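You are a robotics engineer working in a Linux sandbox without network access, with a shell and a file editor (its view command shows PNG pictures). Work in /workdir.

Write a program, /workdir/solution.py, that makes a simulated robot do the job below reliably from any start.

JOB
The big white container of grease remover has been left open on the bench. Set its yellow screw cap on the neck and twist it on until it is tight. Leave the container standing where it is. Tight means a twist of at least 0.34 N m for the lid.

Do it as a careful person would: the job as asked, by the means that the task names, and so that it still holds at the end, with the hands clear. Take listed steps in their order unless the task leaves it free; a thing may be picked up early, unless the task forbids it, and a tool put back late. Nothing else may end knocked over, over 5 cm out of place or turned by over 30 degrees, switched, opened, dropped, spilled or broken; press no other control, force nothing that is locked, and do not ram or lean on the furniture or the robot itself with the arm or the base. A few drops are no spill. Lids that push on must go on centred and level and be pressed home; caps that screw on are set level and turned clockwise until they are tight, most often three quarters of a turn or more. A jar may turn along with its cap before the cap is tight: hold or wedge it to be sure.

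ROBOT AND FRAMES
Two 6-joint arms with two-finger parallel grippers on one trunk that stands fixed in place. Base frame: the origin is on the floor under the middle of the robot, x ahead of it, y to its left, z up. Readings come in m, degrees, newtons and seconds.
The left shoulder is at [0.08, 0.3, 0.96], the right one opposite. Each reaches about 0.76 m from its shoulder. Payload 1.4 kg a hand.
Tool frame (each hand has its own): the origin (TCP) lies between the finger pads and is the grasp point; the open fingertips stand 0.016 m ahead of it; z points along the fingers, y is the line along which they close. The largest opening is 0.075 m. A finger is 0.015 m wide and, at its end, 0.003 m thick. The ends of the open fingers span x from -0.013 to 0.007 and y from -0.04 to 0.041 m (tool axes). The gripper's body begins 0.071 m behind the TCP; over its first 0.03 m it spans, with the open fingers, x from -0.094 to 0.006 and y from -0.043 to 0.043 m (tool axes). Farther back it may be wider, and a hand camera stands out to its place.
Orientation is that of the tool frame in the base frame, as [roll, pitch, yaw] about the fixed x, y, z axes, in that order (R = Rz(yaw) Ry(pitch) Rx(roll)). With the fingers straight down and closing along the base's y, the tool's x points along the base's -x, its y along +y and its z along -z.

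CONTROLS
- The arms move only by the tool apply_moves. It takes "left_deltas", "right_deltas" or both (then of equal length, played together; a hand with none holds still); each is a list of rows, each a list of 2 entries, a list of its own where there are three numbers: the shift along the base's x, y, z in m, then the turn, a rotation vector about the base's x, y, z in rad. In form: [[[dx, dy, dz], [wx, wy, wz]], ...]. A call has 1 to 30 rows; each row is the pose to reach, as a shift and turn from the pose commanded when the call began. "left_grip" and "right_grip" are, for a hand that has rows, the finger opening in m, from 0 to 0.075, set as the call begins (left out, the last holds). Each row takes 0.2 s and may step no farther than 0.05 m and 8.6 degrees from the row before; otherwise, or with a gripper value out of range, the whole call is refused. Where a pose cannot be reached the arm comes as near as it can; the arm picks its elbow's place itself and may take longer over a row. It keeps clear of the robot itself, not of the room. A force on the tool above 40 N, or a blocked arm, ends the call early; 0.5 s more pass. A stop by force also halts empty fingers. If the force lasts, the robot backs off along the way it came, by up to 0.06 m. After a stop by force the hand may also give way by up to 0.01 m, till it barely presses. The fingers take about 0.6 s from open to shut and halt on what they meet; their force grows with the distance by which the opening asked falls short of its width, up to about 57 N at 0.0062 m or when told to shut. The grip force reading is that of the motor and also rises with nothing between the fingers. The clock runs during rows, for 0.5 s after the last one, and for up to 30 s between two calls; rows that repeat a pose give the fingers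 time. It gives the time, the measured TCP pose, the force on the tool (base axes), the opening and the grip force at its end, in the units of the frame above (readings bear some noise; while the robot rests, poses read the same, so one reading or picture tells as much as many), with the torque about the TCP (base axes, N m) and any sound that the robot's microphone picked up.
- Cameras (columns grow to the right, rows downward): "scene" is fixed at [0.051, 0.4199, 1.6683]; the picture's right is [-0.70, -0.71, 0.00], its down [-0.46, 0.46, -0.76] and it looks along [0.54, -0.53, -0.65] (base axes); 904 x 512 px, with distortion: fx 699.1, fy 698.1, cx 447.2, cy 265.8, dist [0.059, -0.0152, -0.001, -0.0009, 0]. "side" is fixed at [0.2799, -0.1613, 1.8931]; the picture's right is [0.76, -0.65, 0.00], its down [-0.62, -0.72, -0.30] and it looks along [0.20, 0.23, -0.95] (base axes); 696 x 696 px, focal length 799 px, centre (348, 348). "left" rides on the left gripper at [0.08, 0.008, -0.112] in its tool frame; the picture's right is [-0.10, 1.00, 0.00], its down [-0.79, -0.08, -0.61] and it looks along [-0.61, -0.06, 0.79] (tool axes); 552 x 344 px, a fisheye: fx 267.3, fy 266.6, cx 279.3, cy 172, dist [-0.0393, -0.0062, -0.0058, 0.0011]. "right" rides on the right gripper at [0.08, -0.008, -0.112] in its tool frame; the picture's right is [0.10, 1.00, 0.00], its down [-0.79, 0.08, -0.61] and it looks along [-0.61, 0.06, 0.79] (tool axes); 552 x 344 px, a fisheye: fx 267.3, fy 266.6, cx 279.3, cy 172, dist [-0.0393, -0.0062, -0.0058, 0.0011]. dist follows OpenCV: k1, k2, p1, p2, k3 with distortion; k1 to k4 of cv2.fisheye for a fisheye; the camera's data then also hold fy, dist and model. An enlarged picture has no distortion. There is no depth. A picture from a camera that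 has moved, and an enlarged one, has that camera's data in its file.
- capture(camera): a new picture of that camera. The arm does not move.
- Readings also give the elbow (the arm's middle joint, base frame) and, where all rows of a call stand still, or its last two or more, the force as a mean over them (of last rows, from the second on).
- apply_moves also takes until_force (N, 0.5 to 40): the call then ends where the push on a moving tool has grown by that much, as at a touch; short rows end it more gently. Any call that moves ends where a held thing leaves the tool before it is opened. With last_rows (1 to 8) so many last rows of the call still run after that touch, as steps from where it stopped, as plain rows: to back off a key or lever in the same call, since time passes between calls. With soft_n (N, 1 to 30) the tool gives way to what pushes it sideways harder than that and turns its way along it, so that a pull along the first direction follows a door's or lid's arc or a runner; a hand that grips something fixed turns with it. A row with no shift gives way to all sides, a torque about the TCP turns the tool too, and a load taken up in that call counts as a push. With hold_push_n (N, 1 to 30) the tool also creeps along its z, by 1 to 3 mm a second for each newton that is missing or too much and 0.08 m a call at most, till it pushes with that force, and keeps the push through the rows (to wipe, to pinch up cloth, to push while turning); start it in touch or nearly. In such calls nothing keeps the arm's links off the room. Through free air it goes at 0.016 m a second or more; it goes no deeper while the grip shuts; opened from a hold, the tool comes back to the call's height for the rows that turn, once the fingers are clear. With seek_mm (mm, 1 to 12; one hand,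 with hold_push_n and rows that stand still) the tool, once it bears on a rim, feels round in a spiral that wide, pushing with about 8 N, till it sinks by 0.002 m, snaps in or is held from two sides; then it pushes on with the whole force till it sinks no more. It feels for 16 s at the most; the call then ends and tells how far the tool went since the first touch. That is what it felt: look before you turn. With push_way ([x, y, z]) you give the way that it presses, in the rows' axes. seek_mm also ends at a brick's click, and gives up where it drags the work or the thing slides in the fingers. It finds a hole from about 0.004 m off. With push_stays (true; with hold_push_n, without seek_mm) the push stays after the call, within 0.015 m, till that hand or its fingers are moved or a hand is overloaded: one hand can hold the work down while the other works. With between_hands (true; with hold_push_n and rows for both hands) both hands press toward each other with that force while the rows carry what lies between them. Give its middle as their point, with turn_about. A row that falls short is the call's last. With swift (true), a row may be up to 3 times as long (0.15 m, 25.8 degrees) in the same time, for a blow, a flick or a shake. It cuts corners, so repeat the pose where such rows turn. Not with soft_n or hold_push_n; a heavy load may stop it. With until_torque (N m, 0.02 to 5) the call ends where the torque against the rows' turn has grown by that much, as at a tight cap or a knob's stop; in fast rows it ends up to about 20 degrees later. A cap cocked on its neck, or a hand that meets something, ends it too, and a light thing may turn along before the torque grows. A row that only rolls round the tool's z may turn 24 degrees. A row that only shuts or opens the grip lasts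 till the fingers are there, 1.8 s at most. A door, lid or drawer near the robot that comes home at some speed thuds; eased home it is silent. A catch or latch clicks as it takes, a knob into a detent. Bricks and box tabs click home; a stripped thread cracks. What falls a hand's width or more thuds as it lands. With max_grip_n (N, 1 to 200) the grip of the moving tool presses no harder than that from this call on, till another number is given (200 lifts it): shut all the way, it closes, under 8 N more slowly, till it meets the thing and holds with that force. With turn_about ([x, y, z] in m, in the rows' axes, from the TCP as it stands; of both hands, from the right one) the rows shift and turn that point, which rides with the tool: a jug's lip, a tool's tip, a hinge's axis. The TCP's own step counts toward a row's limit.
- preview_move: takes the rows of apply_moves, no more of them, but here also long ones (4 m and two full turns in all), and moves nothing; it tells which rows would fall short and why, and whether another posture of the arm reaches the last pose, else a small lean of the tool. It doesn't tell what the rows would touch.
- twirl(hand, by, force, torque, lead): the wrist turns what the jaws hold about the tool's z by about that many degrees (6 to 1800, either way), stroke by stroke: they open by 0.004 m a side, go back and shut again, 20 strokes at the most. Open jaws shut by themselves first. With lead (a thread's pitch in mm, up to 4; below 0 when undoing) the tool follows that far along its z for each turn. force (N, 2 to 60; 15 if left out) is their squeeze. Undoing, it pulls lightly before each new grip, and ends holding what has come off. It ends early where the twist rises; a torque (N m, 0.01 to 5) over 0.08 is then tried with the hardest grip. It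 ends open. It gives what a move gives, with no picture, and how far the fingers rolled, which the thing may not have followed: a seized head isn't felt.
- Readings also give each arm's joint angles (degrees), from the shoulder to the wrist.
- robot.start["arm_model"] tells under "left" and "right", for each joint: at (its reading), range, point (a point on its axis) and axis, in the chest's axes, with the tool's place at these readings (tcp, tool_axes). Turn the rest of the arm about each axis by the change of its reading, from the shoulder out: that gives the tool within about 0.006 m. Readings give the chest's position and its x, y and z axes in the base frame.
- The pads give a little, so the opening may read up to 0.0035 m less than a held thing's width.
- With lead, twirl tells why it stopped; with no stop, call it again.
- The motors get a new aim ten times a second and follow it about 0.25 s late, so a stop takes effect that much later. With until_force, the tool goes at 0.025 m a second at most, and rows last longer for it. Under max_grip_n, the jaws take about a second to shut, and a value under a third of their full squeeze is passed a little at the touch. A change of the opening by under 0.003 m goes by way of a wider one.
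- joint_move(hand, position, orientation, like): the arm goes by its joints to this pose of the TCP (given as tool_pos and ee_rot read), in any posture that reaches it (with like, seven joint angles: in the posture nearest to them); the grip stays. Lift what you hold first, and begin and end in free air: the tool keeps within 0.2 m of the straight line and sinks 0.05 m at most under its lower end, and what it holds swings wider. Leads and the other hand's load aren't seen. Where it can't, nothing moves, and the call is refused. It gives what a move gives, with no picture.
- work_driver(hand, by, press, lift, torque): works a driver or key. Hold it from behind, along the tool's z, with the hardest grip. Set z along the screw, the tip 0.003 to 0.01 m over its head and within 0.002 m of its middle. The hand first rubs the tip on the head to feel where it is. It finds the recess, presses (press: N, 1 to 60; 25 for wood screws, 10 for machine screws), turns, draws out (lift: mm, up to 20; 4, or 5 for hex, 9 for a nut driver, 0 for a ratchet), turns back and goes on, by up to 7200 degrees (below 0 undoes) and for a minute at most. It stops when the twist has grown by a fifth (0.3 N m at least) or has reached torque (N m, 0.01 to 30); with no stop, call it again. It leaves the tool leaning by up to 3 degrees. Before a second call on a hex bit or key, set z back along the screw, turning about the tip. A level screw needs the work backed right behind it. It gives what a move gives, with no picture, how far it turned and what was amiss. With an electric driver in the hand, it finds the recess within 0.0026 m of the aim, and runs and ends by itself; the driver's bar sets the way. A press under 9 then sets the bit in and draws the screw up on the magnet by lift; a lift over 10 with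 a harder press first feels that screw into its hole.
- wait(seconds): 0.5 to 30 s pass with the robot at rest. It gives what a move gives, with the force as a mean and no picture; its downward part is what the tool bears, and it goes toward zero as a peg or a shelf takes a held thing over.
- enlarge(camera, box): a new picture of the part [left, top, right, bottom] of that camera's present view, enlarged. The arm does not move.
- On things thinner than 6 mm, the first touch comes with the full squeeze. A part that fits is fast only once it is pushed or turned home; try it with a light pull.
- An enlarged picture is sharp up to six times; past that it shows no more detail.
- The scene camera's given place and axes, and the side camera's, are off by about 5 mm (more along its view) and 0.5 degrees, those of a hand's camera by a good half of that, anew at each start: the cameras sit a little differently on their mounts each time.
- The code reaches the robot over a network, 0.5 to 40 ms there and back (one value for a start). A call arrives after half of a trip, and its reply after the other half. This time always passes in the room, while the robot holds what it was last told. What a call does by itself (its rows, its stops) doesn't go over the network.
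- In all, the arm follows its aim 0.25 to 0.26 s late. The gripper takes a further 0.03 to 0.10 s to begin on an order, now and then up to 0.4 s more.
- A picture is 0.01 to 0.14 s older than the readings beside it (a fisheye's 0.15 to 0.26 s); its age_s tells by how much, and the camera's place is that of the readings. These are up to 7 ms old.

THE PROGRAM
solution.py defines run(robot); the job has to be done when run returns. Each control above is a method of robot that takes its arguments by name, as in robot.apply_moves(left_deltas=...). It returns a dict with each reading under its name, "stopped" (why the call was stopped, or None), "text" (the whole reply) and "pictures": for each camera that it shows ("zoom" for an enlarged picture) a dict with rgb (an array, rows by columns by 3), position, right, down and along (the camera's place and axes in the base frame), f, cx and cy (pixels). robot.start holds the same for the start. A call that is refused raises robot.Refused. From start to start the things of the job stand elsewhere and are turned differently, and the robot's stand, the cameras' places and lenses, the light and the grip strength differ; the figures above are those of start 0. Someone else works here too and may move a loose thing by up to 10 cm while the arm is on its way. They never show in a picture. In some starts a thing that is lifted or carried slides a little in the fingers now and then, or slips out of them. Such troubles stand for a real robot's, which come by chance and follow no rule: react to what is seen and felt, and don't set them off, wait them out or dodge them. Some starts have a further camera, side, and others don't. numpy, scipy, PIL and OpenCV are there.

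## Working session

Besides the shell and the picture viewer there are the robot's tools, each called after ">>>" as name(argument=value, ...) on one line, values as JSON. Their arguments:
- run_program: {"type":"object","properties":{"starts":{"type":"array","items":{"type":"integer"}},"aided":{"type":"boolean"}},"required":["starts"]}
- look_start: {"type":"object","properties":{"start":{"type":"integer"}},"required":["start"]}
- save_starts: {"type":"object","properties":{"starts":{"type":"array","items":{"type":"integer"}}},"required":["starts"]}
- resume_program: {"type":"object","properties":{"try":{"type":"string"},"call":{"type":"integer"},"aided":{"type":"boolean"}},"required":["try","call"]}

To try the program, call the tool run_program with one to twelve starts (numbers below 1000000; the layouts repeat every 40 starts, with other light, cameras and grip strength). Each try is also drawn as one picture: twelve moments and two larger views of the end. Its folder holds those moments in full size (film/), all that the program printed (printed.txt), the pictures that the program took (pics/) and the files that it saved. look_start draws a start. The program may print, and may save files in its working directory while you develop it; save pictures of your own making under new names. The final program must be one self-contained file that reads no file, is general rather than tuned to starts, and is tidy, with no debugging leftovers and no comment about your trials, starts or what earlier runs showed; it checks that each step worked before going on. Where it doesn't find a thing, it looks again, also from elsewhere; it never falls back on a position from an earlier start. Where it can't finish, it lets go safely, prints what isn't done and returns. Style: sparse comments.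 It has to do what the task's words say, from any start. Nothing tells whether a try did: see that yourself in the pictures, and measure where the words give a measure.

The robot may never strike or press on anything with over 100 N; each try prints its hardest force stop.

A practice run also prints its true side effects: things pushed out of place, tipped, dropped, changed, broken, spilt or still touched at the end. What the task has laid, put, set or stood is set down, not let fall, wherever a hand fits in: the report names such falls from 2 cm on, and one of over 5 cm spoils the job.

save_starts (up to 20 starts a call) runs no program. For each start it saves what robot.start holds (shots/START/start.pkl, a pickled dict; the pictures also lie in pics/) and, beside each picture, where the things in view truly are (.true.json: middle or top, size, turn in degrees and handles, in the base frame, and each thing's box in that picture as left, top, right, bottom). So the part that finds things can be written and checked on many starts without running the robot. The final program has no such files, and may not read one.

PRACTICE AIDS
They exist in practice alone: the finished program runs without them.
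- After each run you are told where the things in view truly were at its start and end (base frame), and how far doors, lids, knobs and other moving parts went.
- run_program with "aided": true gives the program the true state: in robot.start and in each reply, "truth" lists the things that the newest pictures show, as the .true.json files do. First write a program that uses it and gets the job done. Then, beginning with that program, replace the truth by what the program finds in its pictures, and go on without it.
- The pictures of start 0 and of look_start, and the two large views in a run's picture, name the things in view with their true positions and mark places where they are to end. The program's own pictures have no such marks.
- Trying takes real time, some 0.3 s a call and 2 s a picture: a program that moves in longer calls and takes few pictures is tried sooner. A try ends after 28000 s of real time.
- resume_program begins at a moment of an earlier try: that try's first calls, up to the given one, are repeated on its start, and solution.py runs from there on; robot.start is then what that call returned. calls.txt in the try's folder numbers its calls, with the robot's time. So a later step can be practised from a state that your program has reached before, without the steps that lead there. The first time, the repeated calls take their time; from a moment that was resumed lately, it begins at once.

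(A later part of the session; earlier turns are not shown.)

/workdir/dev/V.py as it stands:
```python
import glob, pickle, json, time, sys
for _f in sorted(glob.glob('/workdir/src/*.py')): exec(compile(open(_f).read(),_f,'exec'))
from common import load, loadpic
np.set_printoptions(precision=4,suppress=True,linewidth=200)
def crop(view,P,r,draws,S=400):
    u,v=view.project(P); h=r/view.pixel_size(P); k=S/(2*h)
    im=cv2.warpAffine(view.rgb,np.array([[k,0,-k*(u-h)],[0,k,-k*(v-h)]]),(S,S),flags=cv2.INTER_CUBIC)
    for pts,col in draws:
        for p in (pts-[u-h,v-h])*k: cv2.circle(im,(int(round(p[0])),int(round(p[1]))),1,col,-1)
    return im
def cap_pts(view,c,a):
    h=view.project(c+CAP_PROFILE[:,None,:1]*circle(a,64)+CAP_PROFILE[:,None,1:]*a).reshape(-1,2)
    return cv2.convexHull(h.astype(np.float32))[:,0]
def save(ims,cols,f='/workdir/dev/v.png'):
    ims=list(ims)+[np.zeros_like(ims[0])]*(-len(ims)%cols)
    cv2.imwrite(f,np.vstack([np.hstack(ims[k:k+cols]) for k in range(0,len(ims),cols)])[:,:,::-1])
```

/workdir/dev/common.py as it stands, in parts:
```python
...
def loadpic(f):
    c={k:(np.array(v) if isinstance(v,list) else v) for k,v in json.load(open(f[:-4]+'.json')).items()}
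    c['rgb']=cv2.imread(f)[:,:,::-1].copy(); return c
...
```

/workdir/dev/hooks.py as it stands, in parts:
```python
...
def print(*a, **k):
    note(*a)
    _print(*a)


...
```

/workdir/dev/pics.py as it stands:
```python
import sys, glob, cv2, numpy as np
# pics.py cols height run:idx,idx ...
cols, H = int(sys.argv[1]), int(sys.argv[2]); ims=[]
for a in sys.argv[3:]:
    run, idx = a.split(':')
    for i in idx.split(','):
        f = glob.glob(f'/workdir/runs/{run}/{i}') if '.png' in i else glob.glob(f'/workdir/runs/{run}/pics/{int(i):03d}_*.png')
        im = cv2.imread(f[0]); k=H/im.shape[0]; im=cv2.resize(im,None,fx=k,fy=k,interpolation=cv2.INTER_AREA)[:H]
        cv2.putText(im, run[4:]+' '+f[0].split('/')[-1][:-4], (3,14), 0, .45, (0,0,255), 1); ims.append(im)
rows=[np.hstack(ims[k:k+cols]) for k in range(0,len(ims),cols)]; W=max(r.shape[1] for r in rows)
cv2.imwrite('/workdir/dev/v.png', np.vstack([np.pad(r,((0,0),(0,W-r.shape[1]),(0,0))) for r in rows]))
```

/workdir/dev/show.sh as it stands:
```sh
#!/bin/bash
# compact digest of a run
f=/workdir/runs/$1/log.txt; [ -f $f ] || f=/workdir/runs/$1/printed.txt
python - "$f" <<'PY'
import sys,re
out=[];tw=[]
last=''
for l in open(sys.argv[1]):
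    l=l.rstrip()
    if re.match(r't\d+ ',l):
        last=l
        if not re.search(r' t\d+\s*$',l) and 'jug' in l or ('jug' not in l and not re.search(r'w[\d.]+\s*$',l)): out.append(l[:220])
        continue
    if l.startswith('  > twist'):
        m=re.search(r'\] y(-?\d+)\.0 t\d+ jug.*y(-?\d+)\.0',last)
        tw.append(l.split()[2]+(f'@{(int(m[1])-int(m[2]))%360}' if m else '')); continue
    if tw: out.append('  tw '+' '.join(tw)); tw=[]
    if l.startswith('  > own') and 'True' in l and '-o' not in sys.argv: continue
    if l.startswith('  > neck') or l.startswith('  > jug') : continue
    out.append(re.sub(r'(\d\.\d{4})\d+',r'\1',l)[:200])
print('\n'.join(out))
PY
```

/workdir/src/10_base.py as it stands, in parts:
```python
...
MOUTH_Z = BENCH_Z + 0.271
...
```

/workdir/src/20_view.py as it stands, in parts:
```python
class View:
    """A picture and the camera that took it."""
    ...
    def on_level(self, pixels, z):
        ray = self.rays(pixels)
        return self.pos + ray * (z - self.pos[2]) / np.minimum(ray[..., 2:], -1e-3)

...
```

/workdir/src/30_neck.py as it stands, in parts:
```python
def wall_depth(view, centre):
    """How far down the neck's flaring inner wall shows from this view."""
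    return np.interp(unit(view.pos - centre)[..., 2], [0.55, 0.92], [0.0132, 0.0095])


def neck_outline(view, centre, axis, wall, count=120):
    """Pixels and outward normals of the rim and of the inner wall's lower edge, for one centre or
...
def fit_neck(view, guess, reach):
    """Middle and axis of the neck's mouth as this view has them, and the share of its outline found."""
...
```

```bash
cd /workdir; python dev/ramp.py 032; for s in 72 78; do echo "=== $s"; dev/show.sh 032_start$s -o | sed '/turning/q' | head -24; done; echo == 45;  dev/show.sh 032_start45 | sed '/turning/q' | cut -c1-170 | head -70; grep -c "regrip\|blocked\|out of reach" runs/032_*/log.txt | tr '\n' ' '
```

```text
032_start41 total 262 jug turn -4.0 shift [0. 1.] tilt 0 | 238:-0.02 243:0.11 244:0.08 250:0.28 253:0.22 256:0.42 258:0.45 260:0.52 261:0.44 262:0.60
032_start44 total 260 jug turn -23.0 shift [10. 14.] tilt 1 | 240:0.06 241:-0.09 246:0.14 249:0.08 251:0.19 253:0.38 255:0.43 257:0.44 258:0.44 259:0.54 260:0.07 260:0.48 261:0.37 261:0.49
032_start45 total 262 jug turn -7.0 shift [-2. -1.] tilt 0 | 237:0.04 243:0.03 249:0.23 252:0.33 254:0.44 257:0.40 259:0.55 260:0.47 262:0.41 262:0.46
032_start51 total 262 jug turn -10.0 shift [-1. -1.] tilt 0 | 237:0.04 243:0.04 244:0.08 250:0.18 253:0.23 256:0.35 258:0.46 260:0.51 261:0.41 261:0.34 261:0.42 262:0.59
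032_start58 total 260 jug turn -9.0 shift [-2.  1.] tilt 0 | 241:0.08 248:0.22 250:0.35 252:0.39 255:0.40 258:0.45 258:0.45 259:0.42 260:0.49
032_start60 total 258 jug turn -5.0 shift [4. 2.] tilt 1 | 237:0.08 242:0.11 248:0.20 251:0.21 252:0.29 254:0.30 256:0.49 258:0.53
032_start62 total 261 jug turn -11.0 shift [2. 3.] tilt 0 | 242:-0.05 243:0.01 248:0.08 254:0.34 257:0.46 260:0.31 259:0.40 260:0.33 261:0.58 261:0.42
032_start63 total 261 jug turn -8.0 shift [-1. -1.] tilt 0 | 240:0.08 245:0.08 247:0.14 250:0.24 252:0.28 255:0.29 258:0.45 259:0.51 261:0.44 261:0.47 262:0.50
032_start68 total 262 jug turn -15.0 shift [-2.  2.] tilt 0 | 240:0.11 246:0.05 251:0.33 255:0.37 256:0.41 259:0.46 260:0.53 261:0.46 261:0.18 262:0.48 261:0.32 262:0.53
032_start75 total 262 jug turn -5.0 shift [1. 2.] tilt 0 | 241:-0.03 246:-0.06 247:0.18 250:0.30 252:0.24 255:0.40 259:0.50 260:0.46 263:0.61 263:0.67
032_start78 total 262 jug turn -11.0 shift [-1. -1.] tilt 0 | 239:0.08 244:0.13 246:0.16 249:0.13 252:0.28 255:0.34 258:0.47 260:0.54 261:0.36 262:0.46 263:0.48 262:0.63
224 8 224.8 0.041 0.032
228 10 229.9 0.031 0.027
232 6 234.0 0.033 0.045
236 6 237.2 0.02 0.043
240 10 241.5 0.054 0.054
244 7 245.7 0.091 0.071
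248 14 249.6 0.216 0.08
252 17 253.6 0.333 0.067
256 15 257.6 0.459 0.047
260 7 260.9 0.477 0.091
=== 72
  > survey 0.5280 [0.7072 0.1016 1.071 ] 174 False [ 0.6276 -0.0836  0.811 ] ['side', 'scene']
  > plan left 2 None
  > stage right 55 20.8566 [ 0.584 -0.06   0.811] 24.5953
  > calibrate right [-13.   -6.5  -0.3] [-0.4 -1.3  1.7  0.5 -0.5  0.6] [1.7 0.8 0.1 2.2 1. ]
  > calibrate right [-6.6 -3.9 -3.8] [-0.6 -1.7  3.2 -0.5 -0.7  0.8] [2.3 0.9 0.1 2.4 1. ]
  > survey 0.5280 [0.7072 0.1016 1.071 ] 174 False [ 0.5805 -0.0609  0.811 ] ['side', 'scene']
  > plan left 2 -2.7367
  > calibrate left [-30.5  18.2  -7.6] [ 2.  -2.4  2.   5.5  2.6  0.3] [ 1.7 -0.6 -0.2  1.2 -1.3]
Setback: the cap is not where it was seen.
  > survey 0.5280 [0.7072 0.1016 1.071 ] 174 False [ 0.5806 -0.0608  0.811 ] ['side', 'scene']
  > plan left 2 -2.7282
  > calibrate left [-30.9  18.6  -7.7] [ 2.1 -2.4  2.   5.6  2.7  0.4] [ 1.8 -0.6 -0.2  1.2 -1.4]
Setback: the cap is not where it was seen.
  > survey 0.5280 [0.7072 0.1016 1.071 ] 174 False [ 0.5807 -0.0608  0.811 ] ['side', 'scene']
  > plan left 2 -2.7190
  > calibrate left [-30.2  18.7  -7.8] [ 2.  -2.4  2.   5.5  2.7  0.3] [ 1.7 -0.6 -0.2  1.1 -1.3]
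Setback: the cap is not where it was seen.
  > survey 0.5280 [0.7072 0.1016 1.071 ] 174 False [ 0.5807 -0.0607  0.811 ] ['side', 'scene']
  > plan left 2 -2.7170
  > calibrate left [-29.2  18.6  -7.8] [ 1.9 -2.3  1.9  5.3  2.6  0.2] [ 1.7 -0.6 -0.2  1.2 -1.3]
Setback: the cap is not where it was seen.
  > survey 0.5280 [0.7072 0.1016 1.071 ] 174 False [ 0.5809 -0.0607  0.811 ] ['side', 'scene']
  > plan left 2 -2.7016
  > calibrate left [-29.6  18.5  -7.7] [ 1.9 -2.3  1.9  5.4  2.6  0.1] [ 1.7 -0.6 -0.2  1.2 -1.2]
=== 78
  > survey 0.5280 [0.7409 0.1554 1.071 ] 126 False [ 0.6293 -0.0891  0.811 ] ['side', 'scene']
  > plan left 2 None
  > stage right 55 20.3304 [ 0.584 -0.06   0.811] 24.6085
  > calibrate right [ 2.4 -5.2 -8.8] [ 0.1  1.  -0.2  0.   1.1 -1.4] [-0.8 -0.3 -0.  -0.9 -0.5]
  > calibrate right [3.4 2.2 0.7] [ 0.2  1.3 -1.1  0.6  1.  -1.6] [-1.2 -0.5 -0.  -1.3 -0.5]
  > survey 0.5280 [0.7409 0.1554 1.071 ] 126 False [ 0.5887 -0.0587  0.811 ] ['side', 'scene']
  > plan left 2 -2.1598
  > calibrate left [-42.1  16.7  11.7] [ 3.7 -4.4  1.4  8.2  4.4 -1. ] [ 2.7 -0.8 -0.3  1.2 -1. ]
Setback: the cap is not where it was seen.
  > survey 0.5280 [0.7409 0.1554 1.071 ] 126 False [ 0.5888 -0.0586  0.811 ] ['side', 'scene']
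  > plan left 2 -2.1471
  > calibrate left [-50.2  18.2  14.7] [ 4.3 -5.3  1.2 10.   4.8 -1.3] [ 3.1 -0.9 -0.4  1.2 -1.1]
Setback: the cap is not where it was seen.
  > survey 0.5280 [0.7409 0.1554 1.071 ] 126 False [ 0.5887 -0.0587  0.811 ] ['side', 'scene']
  > plan left 2 -2.1541
  > calibrate left [-0.5  8.2 -2.9] [-0.2 -0.1  0.5  0.3  0.7  1. ] [ 0.2 -0.2 -0.   0.2 -0.3]
  > calibrate left [-1.6 -0.7 -1. ] [-0.  -0.1  0.8 -0.   1.   1.3] [ 0.2 -0.1  0.   0.5 -0.2]
  > checkpoint standoff call 136
  > held True [0.57 0.78 0.77] [-81.4  13.2  59.3] tilt [ 0.6 -0.7] 0.9 err 0.12 surprise [-1.5 -0.6  5.7] 1.3 lid [0.66 0.166 1.13] y-96.0 t1 jug[0.741 0.153] y124.0 t0
  > held True [0.51 0.74 0.69] [ 0.3 -1.2 39.8] tilt [-0.5  0.4] 0.6 err 0.13 surprise [ 0.5 -0.7 -0.7] 0.7 lid rel[0 -1 39] y-96.0 t1 jug[0.741 0.153] y124.0 t0
  > held True [0.5  0.76 0.73] [ 0.5  0.1 30.3] tilt [0.3 0. ] 0.3 err 0.12 surprise [ 0.2  0.2 -0.3] 0.2 lid rel[0 0 30] y-96.0 t0 jug[0.741 0.153] y124.0 t0
  > held True [0.51 0.74 0.73] [-0.2  0.5 12.2] tilt [ 0.2 -0. ] 0.2 err 0.12 surprise [0.1 0.6 0.1] 0.1 lid rel[0 0 12] y-96.0 t0 jug[0.741 0.153] y124.0 t0
  > held True [0.52 0.71 0.62] [0.1 0.  7.9] tilt [ 0.5 -0.1] 0.5 err 0.12 surprise [0.1 0.7 1.3] 0.5 lid rel[0 0 7] y-96.0 t0 jug[0.741 0.153] y124.0 t0
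  > checkpoint seated call 162
== 45
  > survey 0.5280 [0.7512 0.0963 1.071 ] 78 False [0.6168 0.023  0.811 ] ['side', 'scene']
  > plan left 2 None
  > stage right 43 30.1255 [0.584 0.03  0.811] 32.2064
  > calibrate right [-10.   -6.8   7.9] [ 0.2 -2.2  2.   0.1  0.4 -1. ] [1.8 1.  0.  2.  1. ]
  > calibrate right [-9.5 -2.7 -5.8] [ 0.4 -2.9  4.6 -1.8  0.5 -0.8] [2.1 1.2 0.1 2.  1.1]
  > survey 0.5280 [0.7512 0.0963 1.071 ] 84 False [0.578  0.0258 0.811 ] ['side', 'scene']
  > plan left 2 -3.9011
  > calibrate left [-14.3   6.2 -21.3] [ 0.4  0.3  1.2  1.8 -0.3 -0.4] [0.2 0.  0.  0.  0. ]
  > calibrate left [-3.1 -6.2 -0.2] [ 0.8  0.3  1.1  2.3 -1.  -0.5] [ 0.   0.1 -0.  -0.1  0. ]
  > checkpoint standoff call 72
  > held True [0.34 0.   0.61] [-67.8  32.7  48. ] tilt [ 0.5 -1.2] 1.3 err 0.27 surprise [10.4  9.2 -7.6] 0.6 lid rel[-68 29 49] y-100.0 t1 jug[0.754 0.102] y78.0 t0
  > held True [0.05 0.14 0.59] [-0.7  2.3 41.9] tilt [-0.1  1.3] 1.3 err 0.43 surprise [-1.1  0.7  1.9] 1.4 lid rel[-1 3 41] y-100.0 t1 jug[0.754 0.102] y78.0 t0
  > held False [0.27 0.04 0.03] [ 8.9  2.4 22.4] tilt [-1.4 -1.8] 2.3 err 1.04 surprise [ 8.2  1.6 -7.8] 2.3 lid rel[1 2 29] y-100.0 t0 jug[0.754 0.102] y78.0 t0
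Setback: the cap in the hand is not clearly seen.
  > survey 0.5280 [0.7512 0.0963 1.071 ] 84 False [0.5905 0.0277 0.811 ] ['side', 'scene']
  > plan left 2 -3.1767
  > calibrate left [-12.8   6.2 -20.3] [ 0.2  0.4  1.   1.8 -0.3 -0.6] [ 0.1  0.   0.  -0.   0.1]
  > calibrate left [-2.9 -6.8 -0.9] [ 0.7  0.4  0.9  2.2 -1.  -0.5] [-0.   0.1 -0.  -0.1  0. ]
  > checkpoint standoff call 144
  > held True [0.37 0.   0.59] [-69.7  30.3  49.2] tilt [ 0.4 -1.1] 1.2 err 0.23 surprise [ 9.4  7.6 -7.6] 0.4 lid rel[-70 27 50] y-100.0 t1 jug[0.754 0.102] y78.0 t0
  > held True [0.05 0.13 0.52] [ 0.4  3.1 41. ] tilt [-0.5  1.1] 1.2 err 0.47 surprise [-1.   1.6  1.3] 1.2 lid rel[0 4 41] y-100.0 t1 jug[0.754 0.102] y78.0 t0
  > held True [0.4  0.04 0.03] [ 7.6  2.9 19.3] tilt [ 2.7 -2.6] 3.8 err 1.12 surprise [ 6.9  1.4 -5.8] 3.4 lid rel[1 2 25] y-100.0 t1 jug[0.754 0.102] y78.0 t0
Setback: the cap in the hand is not clearly seen.
  > survey 0.5280 [0.7512 0.0963 1.071 ] 84 False [0.5902 0.0286 0.811 ] ['side', 'scene']
  > plan left 2 -3.1140
  > calibrate left [-13.    6.5 -20.3] [ 0.3  0.3  1.   1.9 -0.3 -0.5] [ 0.1  0.   0.  -0.   0. ]
  > calibrate left [-3.  -6.2 -0.8] [ 0.7  0.3  0.9  2.2 -0.9 -0.6] [ 0.   0.1 -0.  -0.1  0. ]
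  > checkpoint standoff call 217
  > held True [0.35 0.   0.56] [-72.4  31.1  50.5] tilt [ 0.6 -0.4] 0.7 err 0.24 surprise [ 9.5  7.7 -7.8] 0.8 lid rel[-73 28 52] y-100.0 t1 jug[0.754 0.102] y78.0 t0
  > held True [0.38 0.   0.13] [ 4.7  2.5 34.4] tilt [ 1.8 -0.6] 1.9 err 0.42 surprise [ 4.4  3.  -0.6] 1.5 lid rel[-1 1 36] y-99.0 t1 jug[0.754 0.102] y78.0 t0
  > held True [0.13 0.14 0.53] [-3.8 -1.6 30. ] tilt [-0.4  0.8] 0.9 err 0.36 surprise [-4.3 -1.2  0.2] 1.3 lid rel[-4 -2 30] y-100.0 t2 jug[0.754 0.102] y78.0 t0
  > held True [0.14 0.11 0.54] [ 0.9 -2.5 30. ] tilt [-0.   0.1] 0.1 err 0.32 surprise [-1.3 -2.5  1.3] 0.1 lid rel[1 -3 30] y-100.0 t1 jug[0.754 0.102] y78.0 t0
  > held True [0.43 0.   0.15] [ 5.2 -0.9 23.4] tilt [ 3.2 -0.6] 3.2 err 0.4 surprise [ 4.7 -0.2 -2.9] 2.7 lid rel[0 -2 25] y-100.0 t1 jug[0.754 0.102] y78.0 t0
  > held True [0.39 0.06 0.18] [ 2.9 -0.1 26.8] tilt [ 2.8 -1.9] 3.4 err 0.34 surprise [ 0.9  0.  -1. ] 2.8 lid rel[-2 -1 28] y-100.0 t3 jug[0.754 0.102] y78.0 t0
  > held True [0.26 0.32 0.53] [-1.4  0.4 16.2] tilt [-5.1  2.3] 5.6 err 0.21 surprise [-3.7  0.9  2.7] 4.4 lid rel[-2 1 16] y-99.0 t7 jug[0.754 0.102] y78.0 t0
  > held True [0.26 0.32 0.52] [-1.1  0.4 13.9] tilt [-4.7  2.2] 5.2 err 0.22 surprise [-3.6  0.9  2.6] 4.1 lid rel[-1 1 14] y-100.0 t7 jug[0.754 0.102] y78.0 t0
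  > held True [0.25 0.33 0.57] [-1.9  0.6 10.8] tilt [-5.5  2.5] 6.0 err 0.2 surprise [-3.2  1.3  2.3] 4.9 lid rel[-1 1 10] y-100.0 t7 jug[0.753 0.102] y78.0 t0
  > held False [0.3  0.05 0.2 ] [ 2.2  2.4 36.8] tilt [ 1.7 -0.8] 1.9 err 0.34 surprise [ 1.6  2.4 -0.7] 1.8 lid rel[-4 1 38] y-100.0 t6 jug[0.754 0.102] y78.0 t0
Setback: the cap in the hand is not clearly seen.
  > survey 0.5280 [0.751  0.0963 1.071 ] 84 False [0.591  0.0275 0.811 ] ['side', 'scene']
  > plan left 2 -3.1699
  > calibrate left [-12.9   6.1 -20.5] [ 0.2  0.4  1.   1.8 -0.4 -0.5] [ 0.1  0.   0.  -0.   0.1]
  > calibrate left [-2.8 -6.3 -0.8] [ 0.7  0.4  0.9  2.1 -1.  -0.5] [ 0.   0.1 -0.  -0.1  0. ]
  > checkpoint standoff call 328
  > held True [0.35 0.   0.59] [-68.2  31.7  48.4] tilt [ 1.4 -1. ] 1.8 err 0.26 surprise [ 9.2  7.9 -7.9] 0.6 lid rel[-69 29 50] y-99.0 t1 jug[0.754 0.102] y78.0 t0
  > held True [0.25 0.05 0.45] [ 0.5  3.2 41.1] tilt [-1.3  0.1] 1.3 err 0.31 surprise [0.1 2.7 0.7] 1.0 lid rel[-1 2 42] y-99.0 t2 jug[0.754 0.102] y78.0 t0
  > held True [0.05 0.13 0.44] [-0.7 -2.3 31.5] tilt [0.8 1.3] 1.6 err 0.5 surprise [-0.7 -2.   1.8] 1.5 lid rel[-1 -1 31] y-99.0 t2 jug[0.754 0.102] y78.0 t0
  > held True [0.15 0.12 0.46] [ 0.7 -1.6 23.6] tilt [0.6 0.1] 0.6 err 0.36 surprise [-0.2 -1.7 -2.6] 0.1 lid rel[0 -2 24] y-99.0 t0 jug[0.754 0.102] y78.0 t0
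  > held True [0.15 0.13 0.44] [ 0.1 -0.8 32.8] tilt [ 0.4 -0.1] 0.4 err 0.34 surprise [0.1 0.3 0.3] 0.5 lid rel[-1 -1 33] y-99.0 t1 jug[0.754 0.102] y78.0 t0
  > held True [0.32 0.11 0.47] [ 0.2 -0.4 10.7] tilt [-0.6 -0.9] 1.1 err 0.36 surprise [ 0.8 -0.4 -0.2] 1.1 lid rel[-1 -1 11] y-99.0 t1 jug[0.754 0.102] y78.0 t0
  > held True [0.33 0.13 0.47] [0.5 0.1 7.4] tilt [ 0.3 -1.4] 1.4 err 0.32 surprise [0.9 0.3 2.2] 0.8 lid rel[0 0 7] y-99.0 t0 jug[0.754 0.102] y78.0 t0
  > checkpoint seated call 364
  > turning 1 8.5738 -41.4261
runs/032_start41/log.txt:0 runs/032_start44/log.txt:0 runs/032_start45/log.txt:0 runs/032_start51/log.txt:0 runs/032_start58/log.txt:0 runs/032_start60/log.txt:0 runs/032_start62/log.txt:0 runs/032_start63/log.txt:0 runs/032_start68/log.txt:0 runs/032_start72/log.txt:0 runs/032_start75/log.txt:0 runs/032_start78/log.txt:0 
```

```bash
cd /workdir; grep "own left" runs/032_start72/log.txt | head -3;  grep "own left" runs/032_start78/log.txt | head -5; ls runs/032_start72/pics | grep -A1 "left.png" | grep png| head -5 | tr '\n' ' ';  ls runs/032_start78/pics | grep png | grep -A1 "left.png" | head -12 | tr '\n' ' '; python dev/pics.py 1 300 032_start45:held_01.png,held_02.png,held_03.png,held_08.png
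```

```text
  > own left True 0.56 [ 0.611  -0.0791  0.8186] d [136.  -16.9 -74.7] tilt [ 3.  -0.5]
  > own left True 0.59 [ 0.5494 -0.0665  0.8261] d [-12.2  -5.1 -29.5] tilt [-1.7  2. ]
  > own left True 0.57 [ 0.6115 -0.0794  0.8187] d [138.  -17.2 -74.7] tilt [ 2.9 -0.6]
  > own left True 0.51 [ 0.6308 -0.0754  0.7993] d [148.1 -15.6 -91.8] tilt [4.3 2.1]
  > own left True 0.89 [ 0.5566 -0.0701  0.8314] d [-16.1  -7.5 -26.9] tilt [ 1.6 -6.2]
  > own left True 0.5 [ 0.639  -0.0769  0.7963] d [154.6 -17.3 -97.7] tilt [4.4 2.6]
  > own left True 0.85 [ 0.554  -0.0743  0.8365] d [-18.  -13.  -20.4] tilt [ 1.3 -6.7]
  > own left True 0.85 [ 0.5892 -0.0669  0.8139] d [105.   -6.6 -81.9] tilt [ 0.1 -0.4]
000_left.png 062_left.png 066_left.png 100_left.png 104_left.png 000_left.png 000_right.png -- 062_left.png 063_zoom.png 067_left.png 068_zoom.png -- 102_left.png 103_zoom.png 106_left.png 107_zoom.png 
```

View /workdir/dev/v.png

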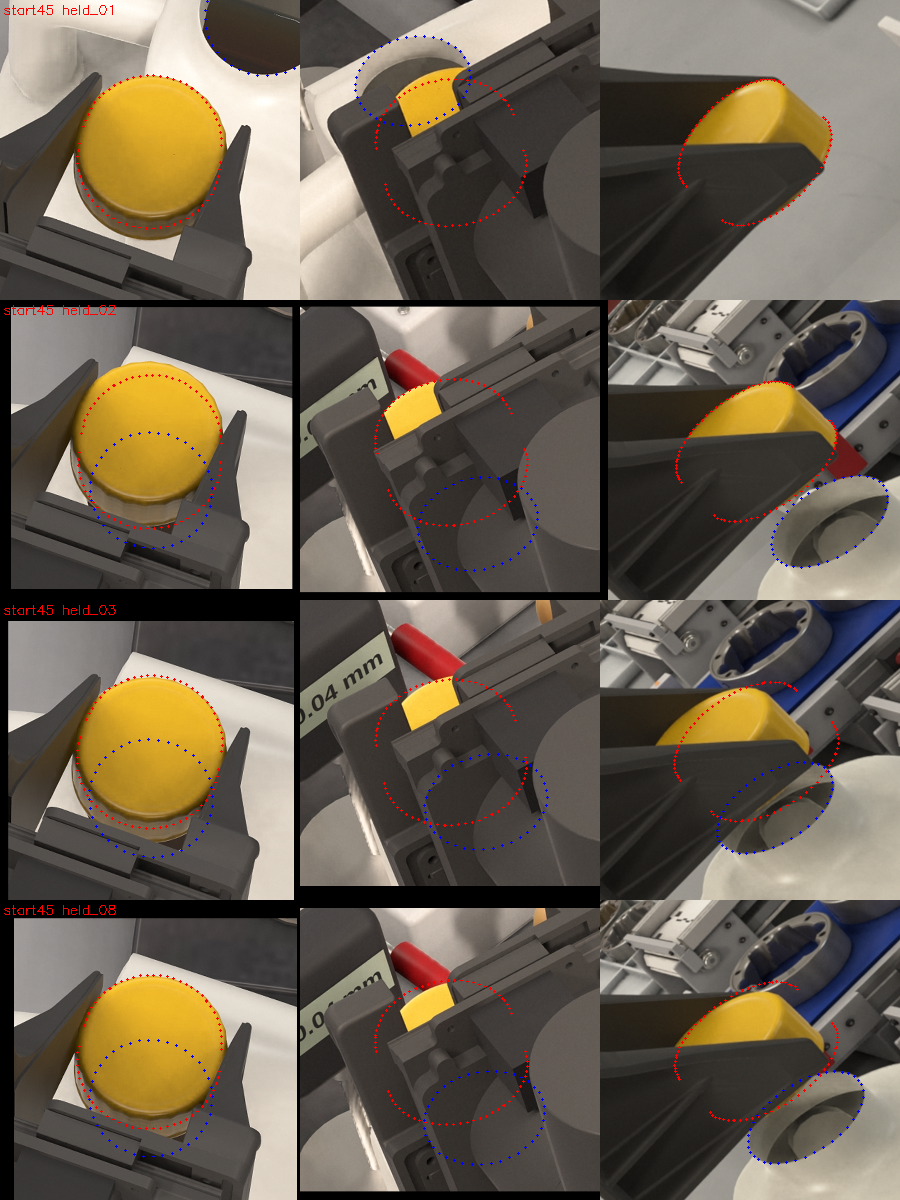

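```bash
cd /workdir; grep "> neck" runs/032_start45/log.txt | head -14; cat > dev/t20.py <<'E'
from V import *
ims=[]
for a in sys.argv[1:]:
    run,idx=a.split(':')
    for i in idx.split(','):
        f=glob.glob(f'/workdir/runs/{run}/pics/{int(i):03d}_*.png')[0]; pic=loadpic(f); v=View(pic,pic['position'][2]<1.6)
        g=v.on_level(v.size/2.,MOUTH_Z)
        c,ax,sh=fit_neck(v,g,0.006); print(run,i,c,ax,round(sh,2))
        uv,n,seen,dark=neck_outline(v,c,ax,wall_depth(v,c))
        ims.append(crop(v,c,.04,[(uv[:120],(255,0,0)),(uv[120:][seen[120:]],(0,0,255))],450))
save(ims,min(3,len(ims)))
E
cd dev; python t20.py 032_start45:3,4 031_start24:3; cp v.png v2.png; python pics.py 3 340 032_start72:62,63,67 032_start78:62,63,68; python -c "
import cv2,numpy as np
a,b=cv2.imread('v2.png'),cv2.imread('v.png');W=max(a.shape[1],b.shape[1])
cv2.imwrite('v.png',np.vstack([np.pad(r,((0,0),(0,W-r.shape[1]),(0,0))) for r in (a,b)]))"
```

```text
  > neck side [0.7828 0.0957 0.9797] [0.0005 0.0001 1.    ] 0.64
  > neck scene [0.7527 0.1044 1.0573] [ 0.0002 -0.0006  1.    ] 0.87
  > neck side [0.7517 0.0963 1.0697] [0.0005 0.     1.    ] 0.61
  > neck side [0.7514 0.0963 1.0704] [0.0005 0.     1.    ] 0.6
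  > neck side [0.7516 0.0963 1.0699] [0.0005 0.0001 1.    ] 0.6
  > neck scene [0.7511 0.0965 1.0711] [ 0.0001 -0.0005  1.    ] 0.87
  > neck side [0.7511 0.0963 1.0713] [0.0005 0.0001 1.    ] 0.6
  > neck right [0.7561 0.1013 1.0725] [ 0.0174 -0.0009  0.9998] 0.88
  > neck right [0.7514 0.0969 1.0707] [ 0.     -0.0013  1.    ] 0.87
  > neck side [0.7513 0.0963 1.0708] [0.0005 0.     1.    ] 0.61
  > neck side [0.751  0.0963 1.0715] [0.0005 0.     1.    ] 0.61
  > neck right [0.7514 0.096  1.0709] [0.0002 0.003  1.    ] 0.88
  > neck side [0.7513 0.0963 1.0707] [0.0005 0.     1.    ] 0.6
  > neck side [0.7513 0.0963 1.0709] [0.0005 0.     1.    ] 0.6
032_start45 3 [0.7828 0.0957 0.9797] [0.0004 0.0001 1.    ] 0.64
032_start45 4 [0.7527 0.1044 1.0573] [ 0.0002 -0.0006  1.    ] 0.87
031_start24 3 [0.5985 0.1397 1.0253] [0.0009 0.     1.    ] 0.57
```

View /workdir/dev/v.png

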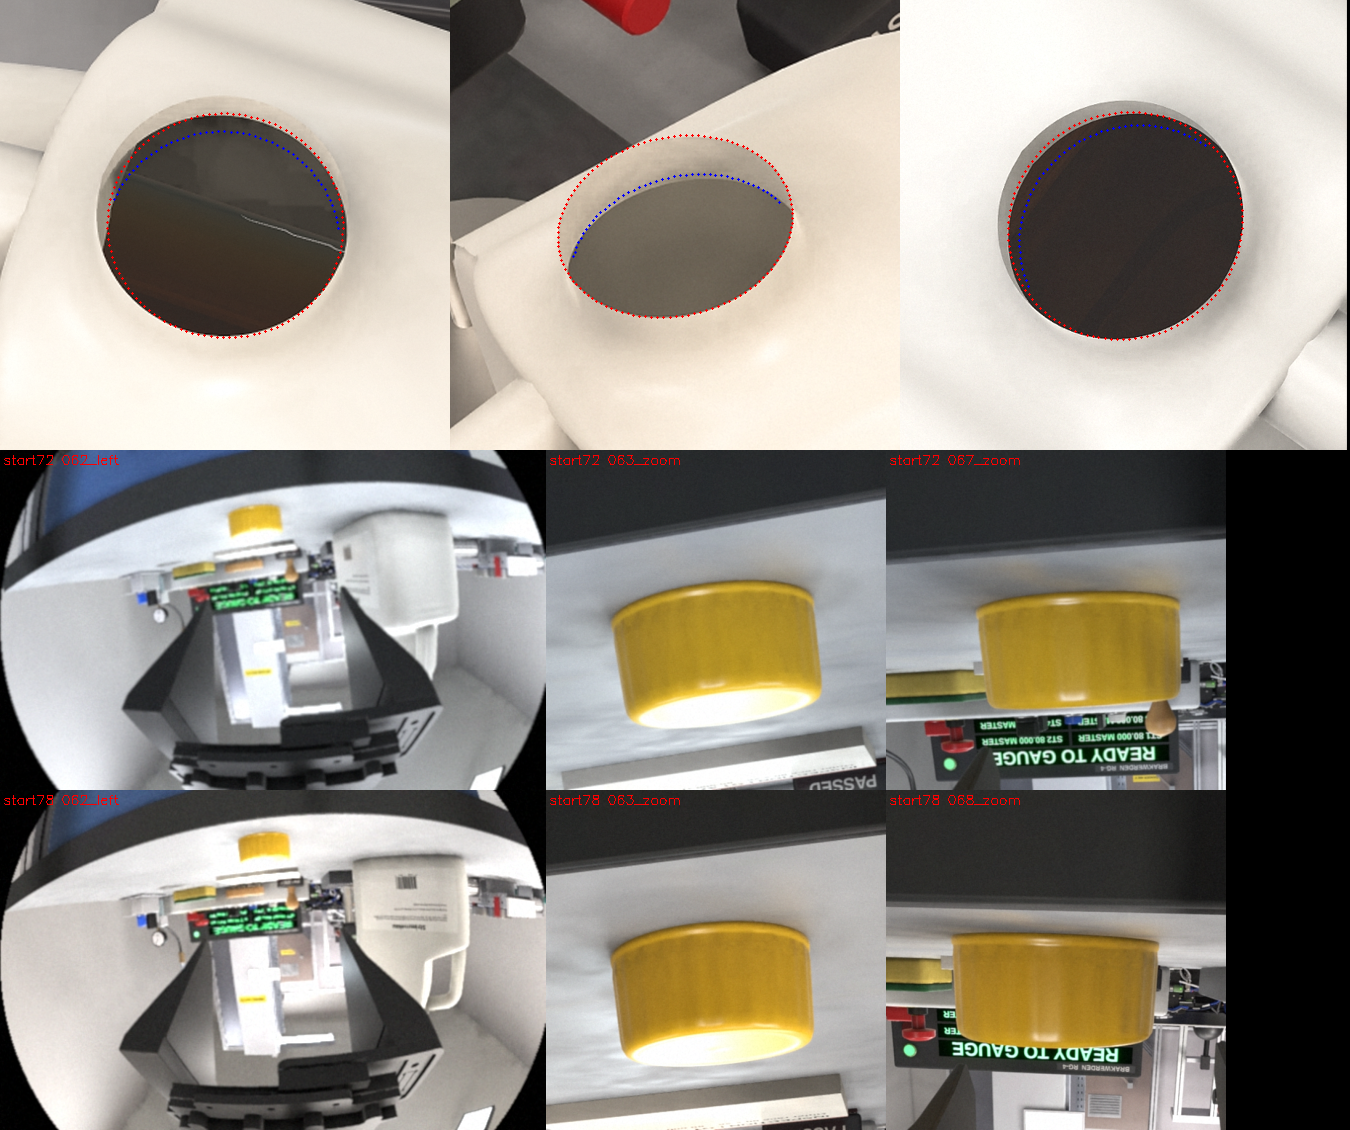

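```bash
cd /workdir && wc -l src/*.py && cat src/10_base.py src/20_view.py src/30_neck.py
```

```text
   95 src/10_base.py
  113 src/20_view.py
   80 src/30_neck.py
   67 src/35_jug.py
  139 src/40_cap.py
  301 src/50_arm.py
   77 src/60_room.py
  168 src/70_plan.py
  155 src/75_scout.py
  104 src/78_turn.py
  252 src/80_job.py
 1551 total
"""Screw the yellow cap onto the grease remover container.

The neck is too high and far for a grip from above, so the cap is held from the side. The hand
camera then hangs below the fingers, which is why the cap is first set down near the bench's edge.
The free hand's camera watches the neck while the cap is seated; it is then turned stroke by stroke.
"""
from contextlib import suppress
from functools import cached_property

import cv2
import numpy as np
from scipy.ndimage import map_coordinates, maximum_filter
from scipy.optimize import least_squares
from scipy.spatial import ConvexHull
from scipy.spatial.transform import Rotation

UP = np.array([0.0, 0.0, 1.0])
BENCH_Z = 0.80
MOUTH_Z = BENCH_Z + 0.271
NECK_RADIUS = 0.021
CAP_RADIUS = 0.024
CAP_HEIGHT = 0.022
CAP_ON_BENCH = BENCH_Z + CAP_HEIGHT / 2
CAP_ON_THREAD = 0.023  # the cap's middle above the mouth where it first meets the thread
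CAP_SEATED = 0.007  # and where it has slid down over it
WIDE_OPEN = 0.075
GRIP_FORCE = 45
TIGHT = 0.34


class Trouble(Exception):
    """The job cannot go on."""


class Setback(Exception):
    """A step went wrong; it is worth looking again and starting over."""


def norm(v):
    return np.linalg.norm(v, axis=-1)


def unit(v):
    return v / (norm(v)[..., None] + 1e-12)


def rot(vector):
    return Rotation.from_rotvec(vector).as_matrix()


def rotvec(matrix):
    return Rotation.from_matrix(matrix.reshape(-1, 3, 3)).as_rotvec().reshape(matrix.shape[:-1])


def turn_between(a, b):
    axis = np.cross(a, b)
    return rot(unit(axis) * np.arctan2(norm(axis), a @ b))


def angle_between(a, b):
    return np.degrees(np.arctan2(norm(np.cross(a, b)), a @ b))


def heading(degrees):
    angle = np.radians(degrees)
    return np.stack([np.cos(angle), np.sin(angle), np.zeros_like(angle)], -1)


def bearing(vector):
    return np.degrees(np.arctan2(vector[..., 1], vector[..., 0]))


def tool_axes(yaw, pitch):
    """Fingers along the heading yaw, dipped by pitch, closing level, camera below."""
    yaw, dip = np.broadcast_arrays(yaw, np.radians(pitch))
    z = heading(yaw) * np.cos(dip)[..., None] - UP * np.sin(dip)[..., None]
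    y = heading(yaw + 90)
    return np.stack([np.cross(y, z), y, z], -1)


def grid(*values):
    return [column.ravel() for column in np.meshgrid(*values, indexing="ij")]


def circle(axis, count):
    u = unit(np.cross(axis, [0.0, 1.0, 0.0] if abs(axis[1]) < 0.9 else [1.0, 0.0, 0.0]))
    a = np.linspace(0, 2 * np.pi, count, endpoint=False)[:, None]
    return np.cos(a) * u + np.sin(a) * np.cross(axis, u)


def tipped(axis, lean):
    """The axis leant by two small angles."""
    return unit(axis + lean @ circle(axis, 4)[:2])


class View:
    """A picture and the camera that took it."""

    def __init__(self, picture, on_hand=False):
        self.rgb = np.asarray(picture["rgb"])
        self.pos = np.array(picture["position"], float)
        self.axes = Rotation.from_matrix(np.column_stack([picture[k] for k in ("right", "down", "along")])).as_matrix()
        self.focal = np.array([picture["f"], picture.get("fy", picture["f"])], float)
        self.centre = np.array([picture["cx"], picture["cy"]], float)
        self.dist = picture.get("dist")
        self.fisheye = picture.get("model") == "fisheye"
        self.size = np.array(self.rgb.shape[1::-1])
        self.on_hand, self.angle_sd = on_hand, 3.0 if on_hand else 0.5
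        self.edge_maps = {}

    def moved(self, turn, shift):
        self.pos, self.axes = turn @ self.pos + shift, turn @ self.axes
        return self

    def project(self, points):
        d = (np.asarray(points) - self.pos) @ self.axes
        k = self.dist
        if self.fisheye:
            t = np.arctan2(norm(d[..., :2]), d[..., 2])[..., None]
            t = np.minimum(t, 1.4)
            xy = unit(d[..., :2]) * t * (1 + k[0] * t**2 + k[1] * t**4 + k[2] * t**6 + k[3] * t**8)
        else:
            xy = d[..., :2] / np.maximum(d[..., 2:], 1e-3)
            if k is not None:
                r = np.minimum((xy**2).sum(-1, keepdims=True), 2.0)
                skew = np.array([k[3], k[2]])
                xy = xy * (1 + k[0] * r + k[1] * r**2 + k[4] * r**3 + 2 * (xy @ skew)[..., None]) + r * skew
        return self.centre + self.focal * xy

    def rays(self, pixels):
        xy = (np.asarray(pixels, float) - self.centre) / self.focal
        if self.dist is not None:
            undistort = cv2.fisheye.undistortPoints if self.fisheye else cv2.undistortPoints
            xy = undistort(xy.reshape(-1, 1, 2), np.eye(3), np.array(self.dist, float)).reshape(xy.shape)
        return unit(np.concatenate([xy, np.ones_like(xy[..., :1])], -1) @ self.axes.T)

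    def on_level(self, pixels, z):
        ray = self.rays(pixels)
        return self.pos + ray * (z - self.pos[2]) / np.minimum(ray[..., 2:], -1e-3)

    def inside(self, pixels, margin=0):
        return ((pixels >= margin) & (pixels <= self.size - 1 - margin)).all(-1)

    def pixel_size(self, point):
        uv = self.project(point + 0.001 * circle(unit(point - self.pos), 4))
        return 0.004 / max(norm(uv[:2] - uv[2:]).sum(), 0.4)

    def grey(self, blur):
        return cv2.GaussianBlur(self.rgb.mean(2, dtype=np.float32), (0, 0), blur)

    def edges(self, blur):
        """The way that brightness rises at each pixel, of a length near 1 at any clear edge."""
        if blur not in self.edge_maps:
            self.edge_maps[blur] = edge_ways(np.log(self.grey(blur) + 25), 0.03 / blur)
        return self.edge_maps[blur]

    @cached_property
    def colours(self):
        """The red, green and blue planes without the picture's colour cast."""
        image = cv2.GaussianBlur(self.rgb.astype(np.float32), (0, 0), 0.9)
        thin = image[::6, ::6].reshape(-1, 3)
        plain = thin[(np.ptp(thin, axis=1) < 0.3 * thin.max(1)) & (thin.min(1) > 40) & (thin.max(1) < 245)]
        if len(plain) > 50:
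            image /= np.median(plain / plain.mean(1, keepdims=True), 0)
        return np.moveaxis(image, -1, 0)

    @cached_property
    def yellow(self):
        r, g, b = self.colours
        return (np.minimum(r, 1.7 * g - 0.7 * b) - b - 2 * np.maximum(g - r, 0)) / (r + 12)

    def yellow_edges(self, blur):
        return edge_ways(cv2.GaussianBlur(np.clip(self.yellow, 0.05, 0.6), (0, 0), blur), 0.04 / blur)


def edge_ways(image, faint):
    slope = np.dstack(np.gradient(image)[::-1])
    return slope / (norm(slope)[..., None] + faint)


def nearest(image, pixels):
    at = np.clip(np.rint(pixels), 0, np.array(image.shape[1::-1]) - 1).astype(int)
    return image[at[..., 1], at[..., 0]]


def sample(image, pixels):
    return map_coordinates(image, [pixels[..., 1], pixels[..., 0]], order=1, mode="nearest")


def peak_offsets(response, steps):
    """Centre of the highest peak in each row, and its height."""
    top = response.max(1, keepdims=True)
    near = np.abs(steps - steps[response.argmax(1)][:, None]) <= 3
    weight = np.maximum(response - 0.5 * top, 0) * near + 1e-12
    return (weight * steps).sum(1) / weight.sum(1), top[:, 0]


def convex_hull(pixels):
    return cv2.convexHull(pixels.astype(np.float32))[:, 0].astype(float)


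def along_hull(hull, spacing):
    """Evenly spaced pixels round a convex hull, and its outward normals there."""
    sides = np.roll(hull, -1, 0) - hull
    run = np.r_[0, np.cumsum(norm(sides))]
    at = np.arange(0, run[-1], spacing)
    k = np.searchsorted(run, at, "right") - 1
    return hull[k] + unit(sides[k]) * (at - run[k])[:, None], unit(sides[k])[:, ::-1] * [1, -1]
def wall_depth(view, centre):
    """How far down the neck's flaring inner wall shows from this view."""
    return np.interp(unit(view.pos - centre)[..., 2], [0.55, 0.92], [0.0132, 0.0095])


def neck_outline(view, centre, axis, wall, count=120):
    """Pixels and outward normals of the rim and of the inner wall's lower edge, for one centre or
    many; which of them show, and which have the dark mouth on their inner side."""
    ring = circle(axis, count)
    sight = unit(view.pos - centre)
    near = unit(np.cross(axis, np.cross(sight, axis))) @ ring.T
    wall = np.asarray(wall)[..., None]
    pixels, normals = [], []
    for middle in (centre, centre - wall * axis):
        uv = view.project(middle[..., None, :] + NECK_RADIUS * ring)
        normal = unit(np.roll(uv, -1, -2) - np.roll(uv, 1, -2))[..., ::-1] * [-1, 1]
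        pixels.append(uv)
        normals.append(normal)
    rise = np.clip(sight @ axis, 0.1, 1)[..., None]
    hidden = np.minimum(0.9, 0.15 + wall * np.sqrt(1 - rise**2) / rise / (2 * NECK_RADIUS))
    every = np.ones(near.shape, bool)
    return (np.concatenate(pixels, -2), np.concatenate(normals, -2),
            np.concatenate([every, near < -hidden], -1), np.concatenate([near > 0.1, every], -1))


def neck_likeness(view, centres, blur):
    uv, normals, seen, dark = neck_outline(view, centres, UP, wall_depth(view, centres), 28)
    along = (nearest(view.edges(blur), uv) * normals).sum(-1) * view.inside(uv)
    return (np.where(dark, along, 0.5 * np.abs(along)) * seen).sum(-1) / seen.sum(-1)


def fit_neck(view, guess, reach):
    """Middle and axis of the neck's mouth as this view has them, and the share of its outline found."""
    pixel = view.pixel_size(guess)
    blur = max(1.0, 0.0009 / pixel)
    span = np.arange(-reach, reach, 0.9 * blur * pixel)
    sights = guess - view.pos + np.column_stack(grid(span, span)) @ circle(unit(guess - view.pos), 4)[:2]
    fits = []
    for depth in (0.86, 0.93, 1.0, 1.08, 1.16) if view.on_hand else (1.0,):
        starts = view.pos + depth * sights
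        fits.append(refine_neck(view, starts[neck_likeness(view, starts, blur).argmax()]))
    return max(fits, key=lambda fit: fit[2])


def refine_neck(view, start):
    pixel, sight, wall = view.pixel_size(start), unit(start - view.pos), wall_depth(view, start)
    grey = np.log(view.grey(1.0) + 25)
    spread = np.r_[[np.radians(5.0 if view.on_hand else 0.05)] * 2, 0.001, 0.03]
    x = np.zeros(6)

    def outline(y):
        return neck_outline(view, start + y[:3], tipped(UP, y[3:5]), wall + y[5])

    for window in (0.003, 0.002, 0.0012, 0.0008):
        uv, normals, seen, dark = outline(x)
        steps = np.arange(-1, 1.001, 0.05) * max(window / pixel, 2.5)
        slope = np.gradient(sample(grey, uv[:, None] + steps[:, None] * normals[:, None]), steps, axis=1)
        offset, strength = peak_offsets(np.where(dark[:, None], slope, np.abs(slope)), steps)
        found = uv + offset[:, None] * normals
        weight = seen * view.inside(uv) * np.clip(strength / 0.02, 0, 1)

        def misfit(y):
            return ((found - outline(y)[0]) * normals).sum(1) * pixel / 0.0002

        x = least_squares(lambda y: np.r_[misfit(y) * weight, np.r_[y[3:], y[:3] @ sight] / spread], x, max_nfev=15,
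                          x_scale=[0.001] * 3 + [0.03] * 2 + [0.001], loss=data_loss(len(uv))).x
    good = (np.abs(misfit(x)) < max(2.0, pixel / 0.0003)) & (weight > 0.3)
    return start + x[:3], tipped(UP, x[3:5]), good[seen].mean()


def data_loss(count):
    """A soft L1 loss on the first residuals and a square one on the priors after them."""
    def loss(z):
        root = np.sqrt(1 + z[:count])
        rho = np.array([z, np.ones_like(z), np.zeros_like(z)])
        rho[:, :count] = 2 * (root - 1), 1 / root, -0.5 / root**3
        return rho
    return loss
```

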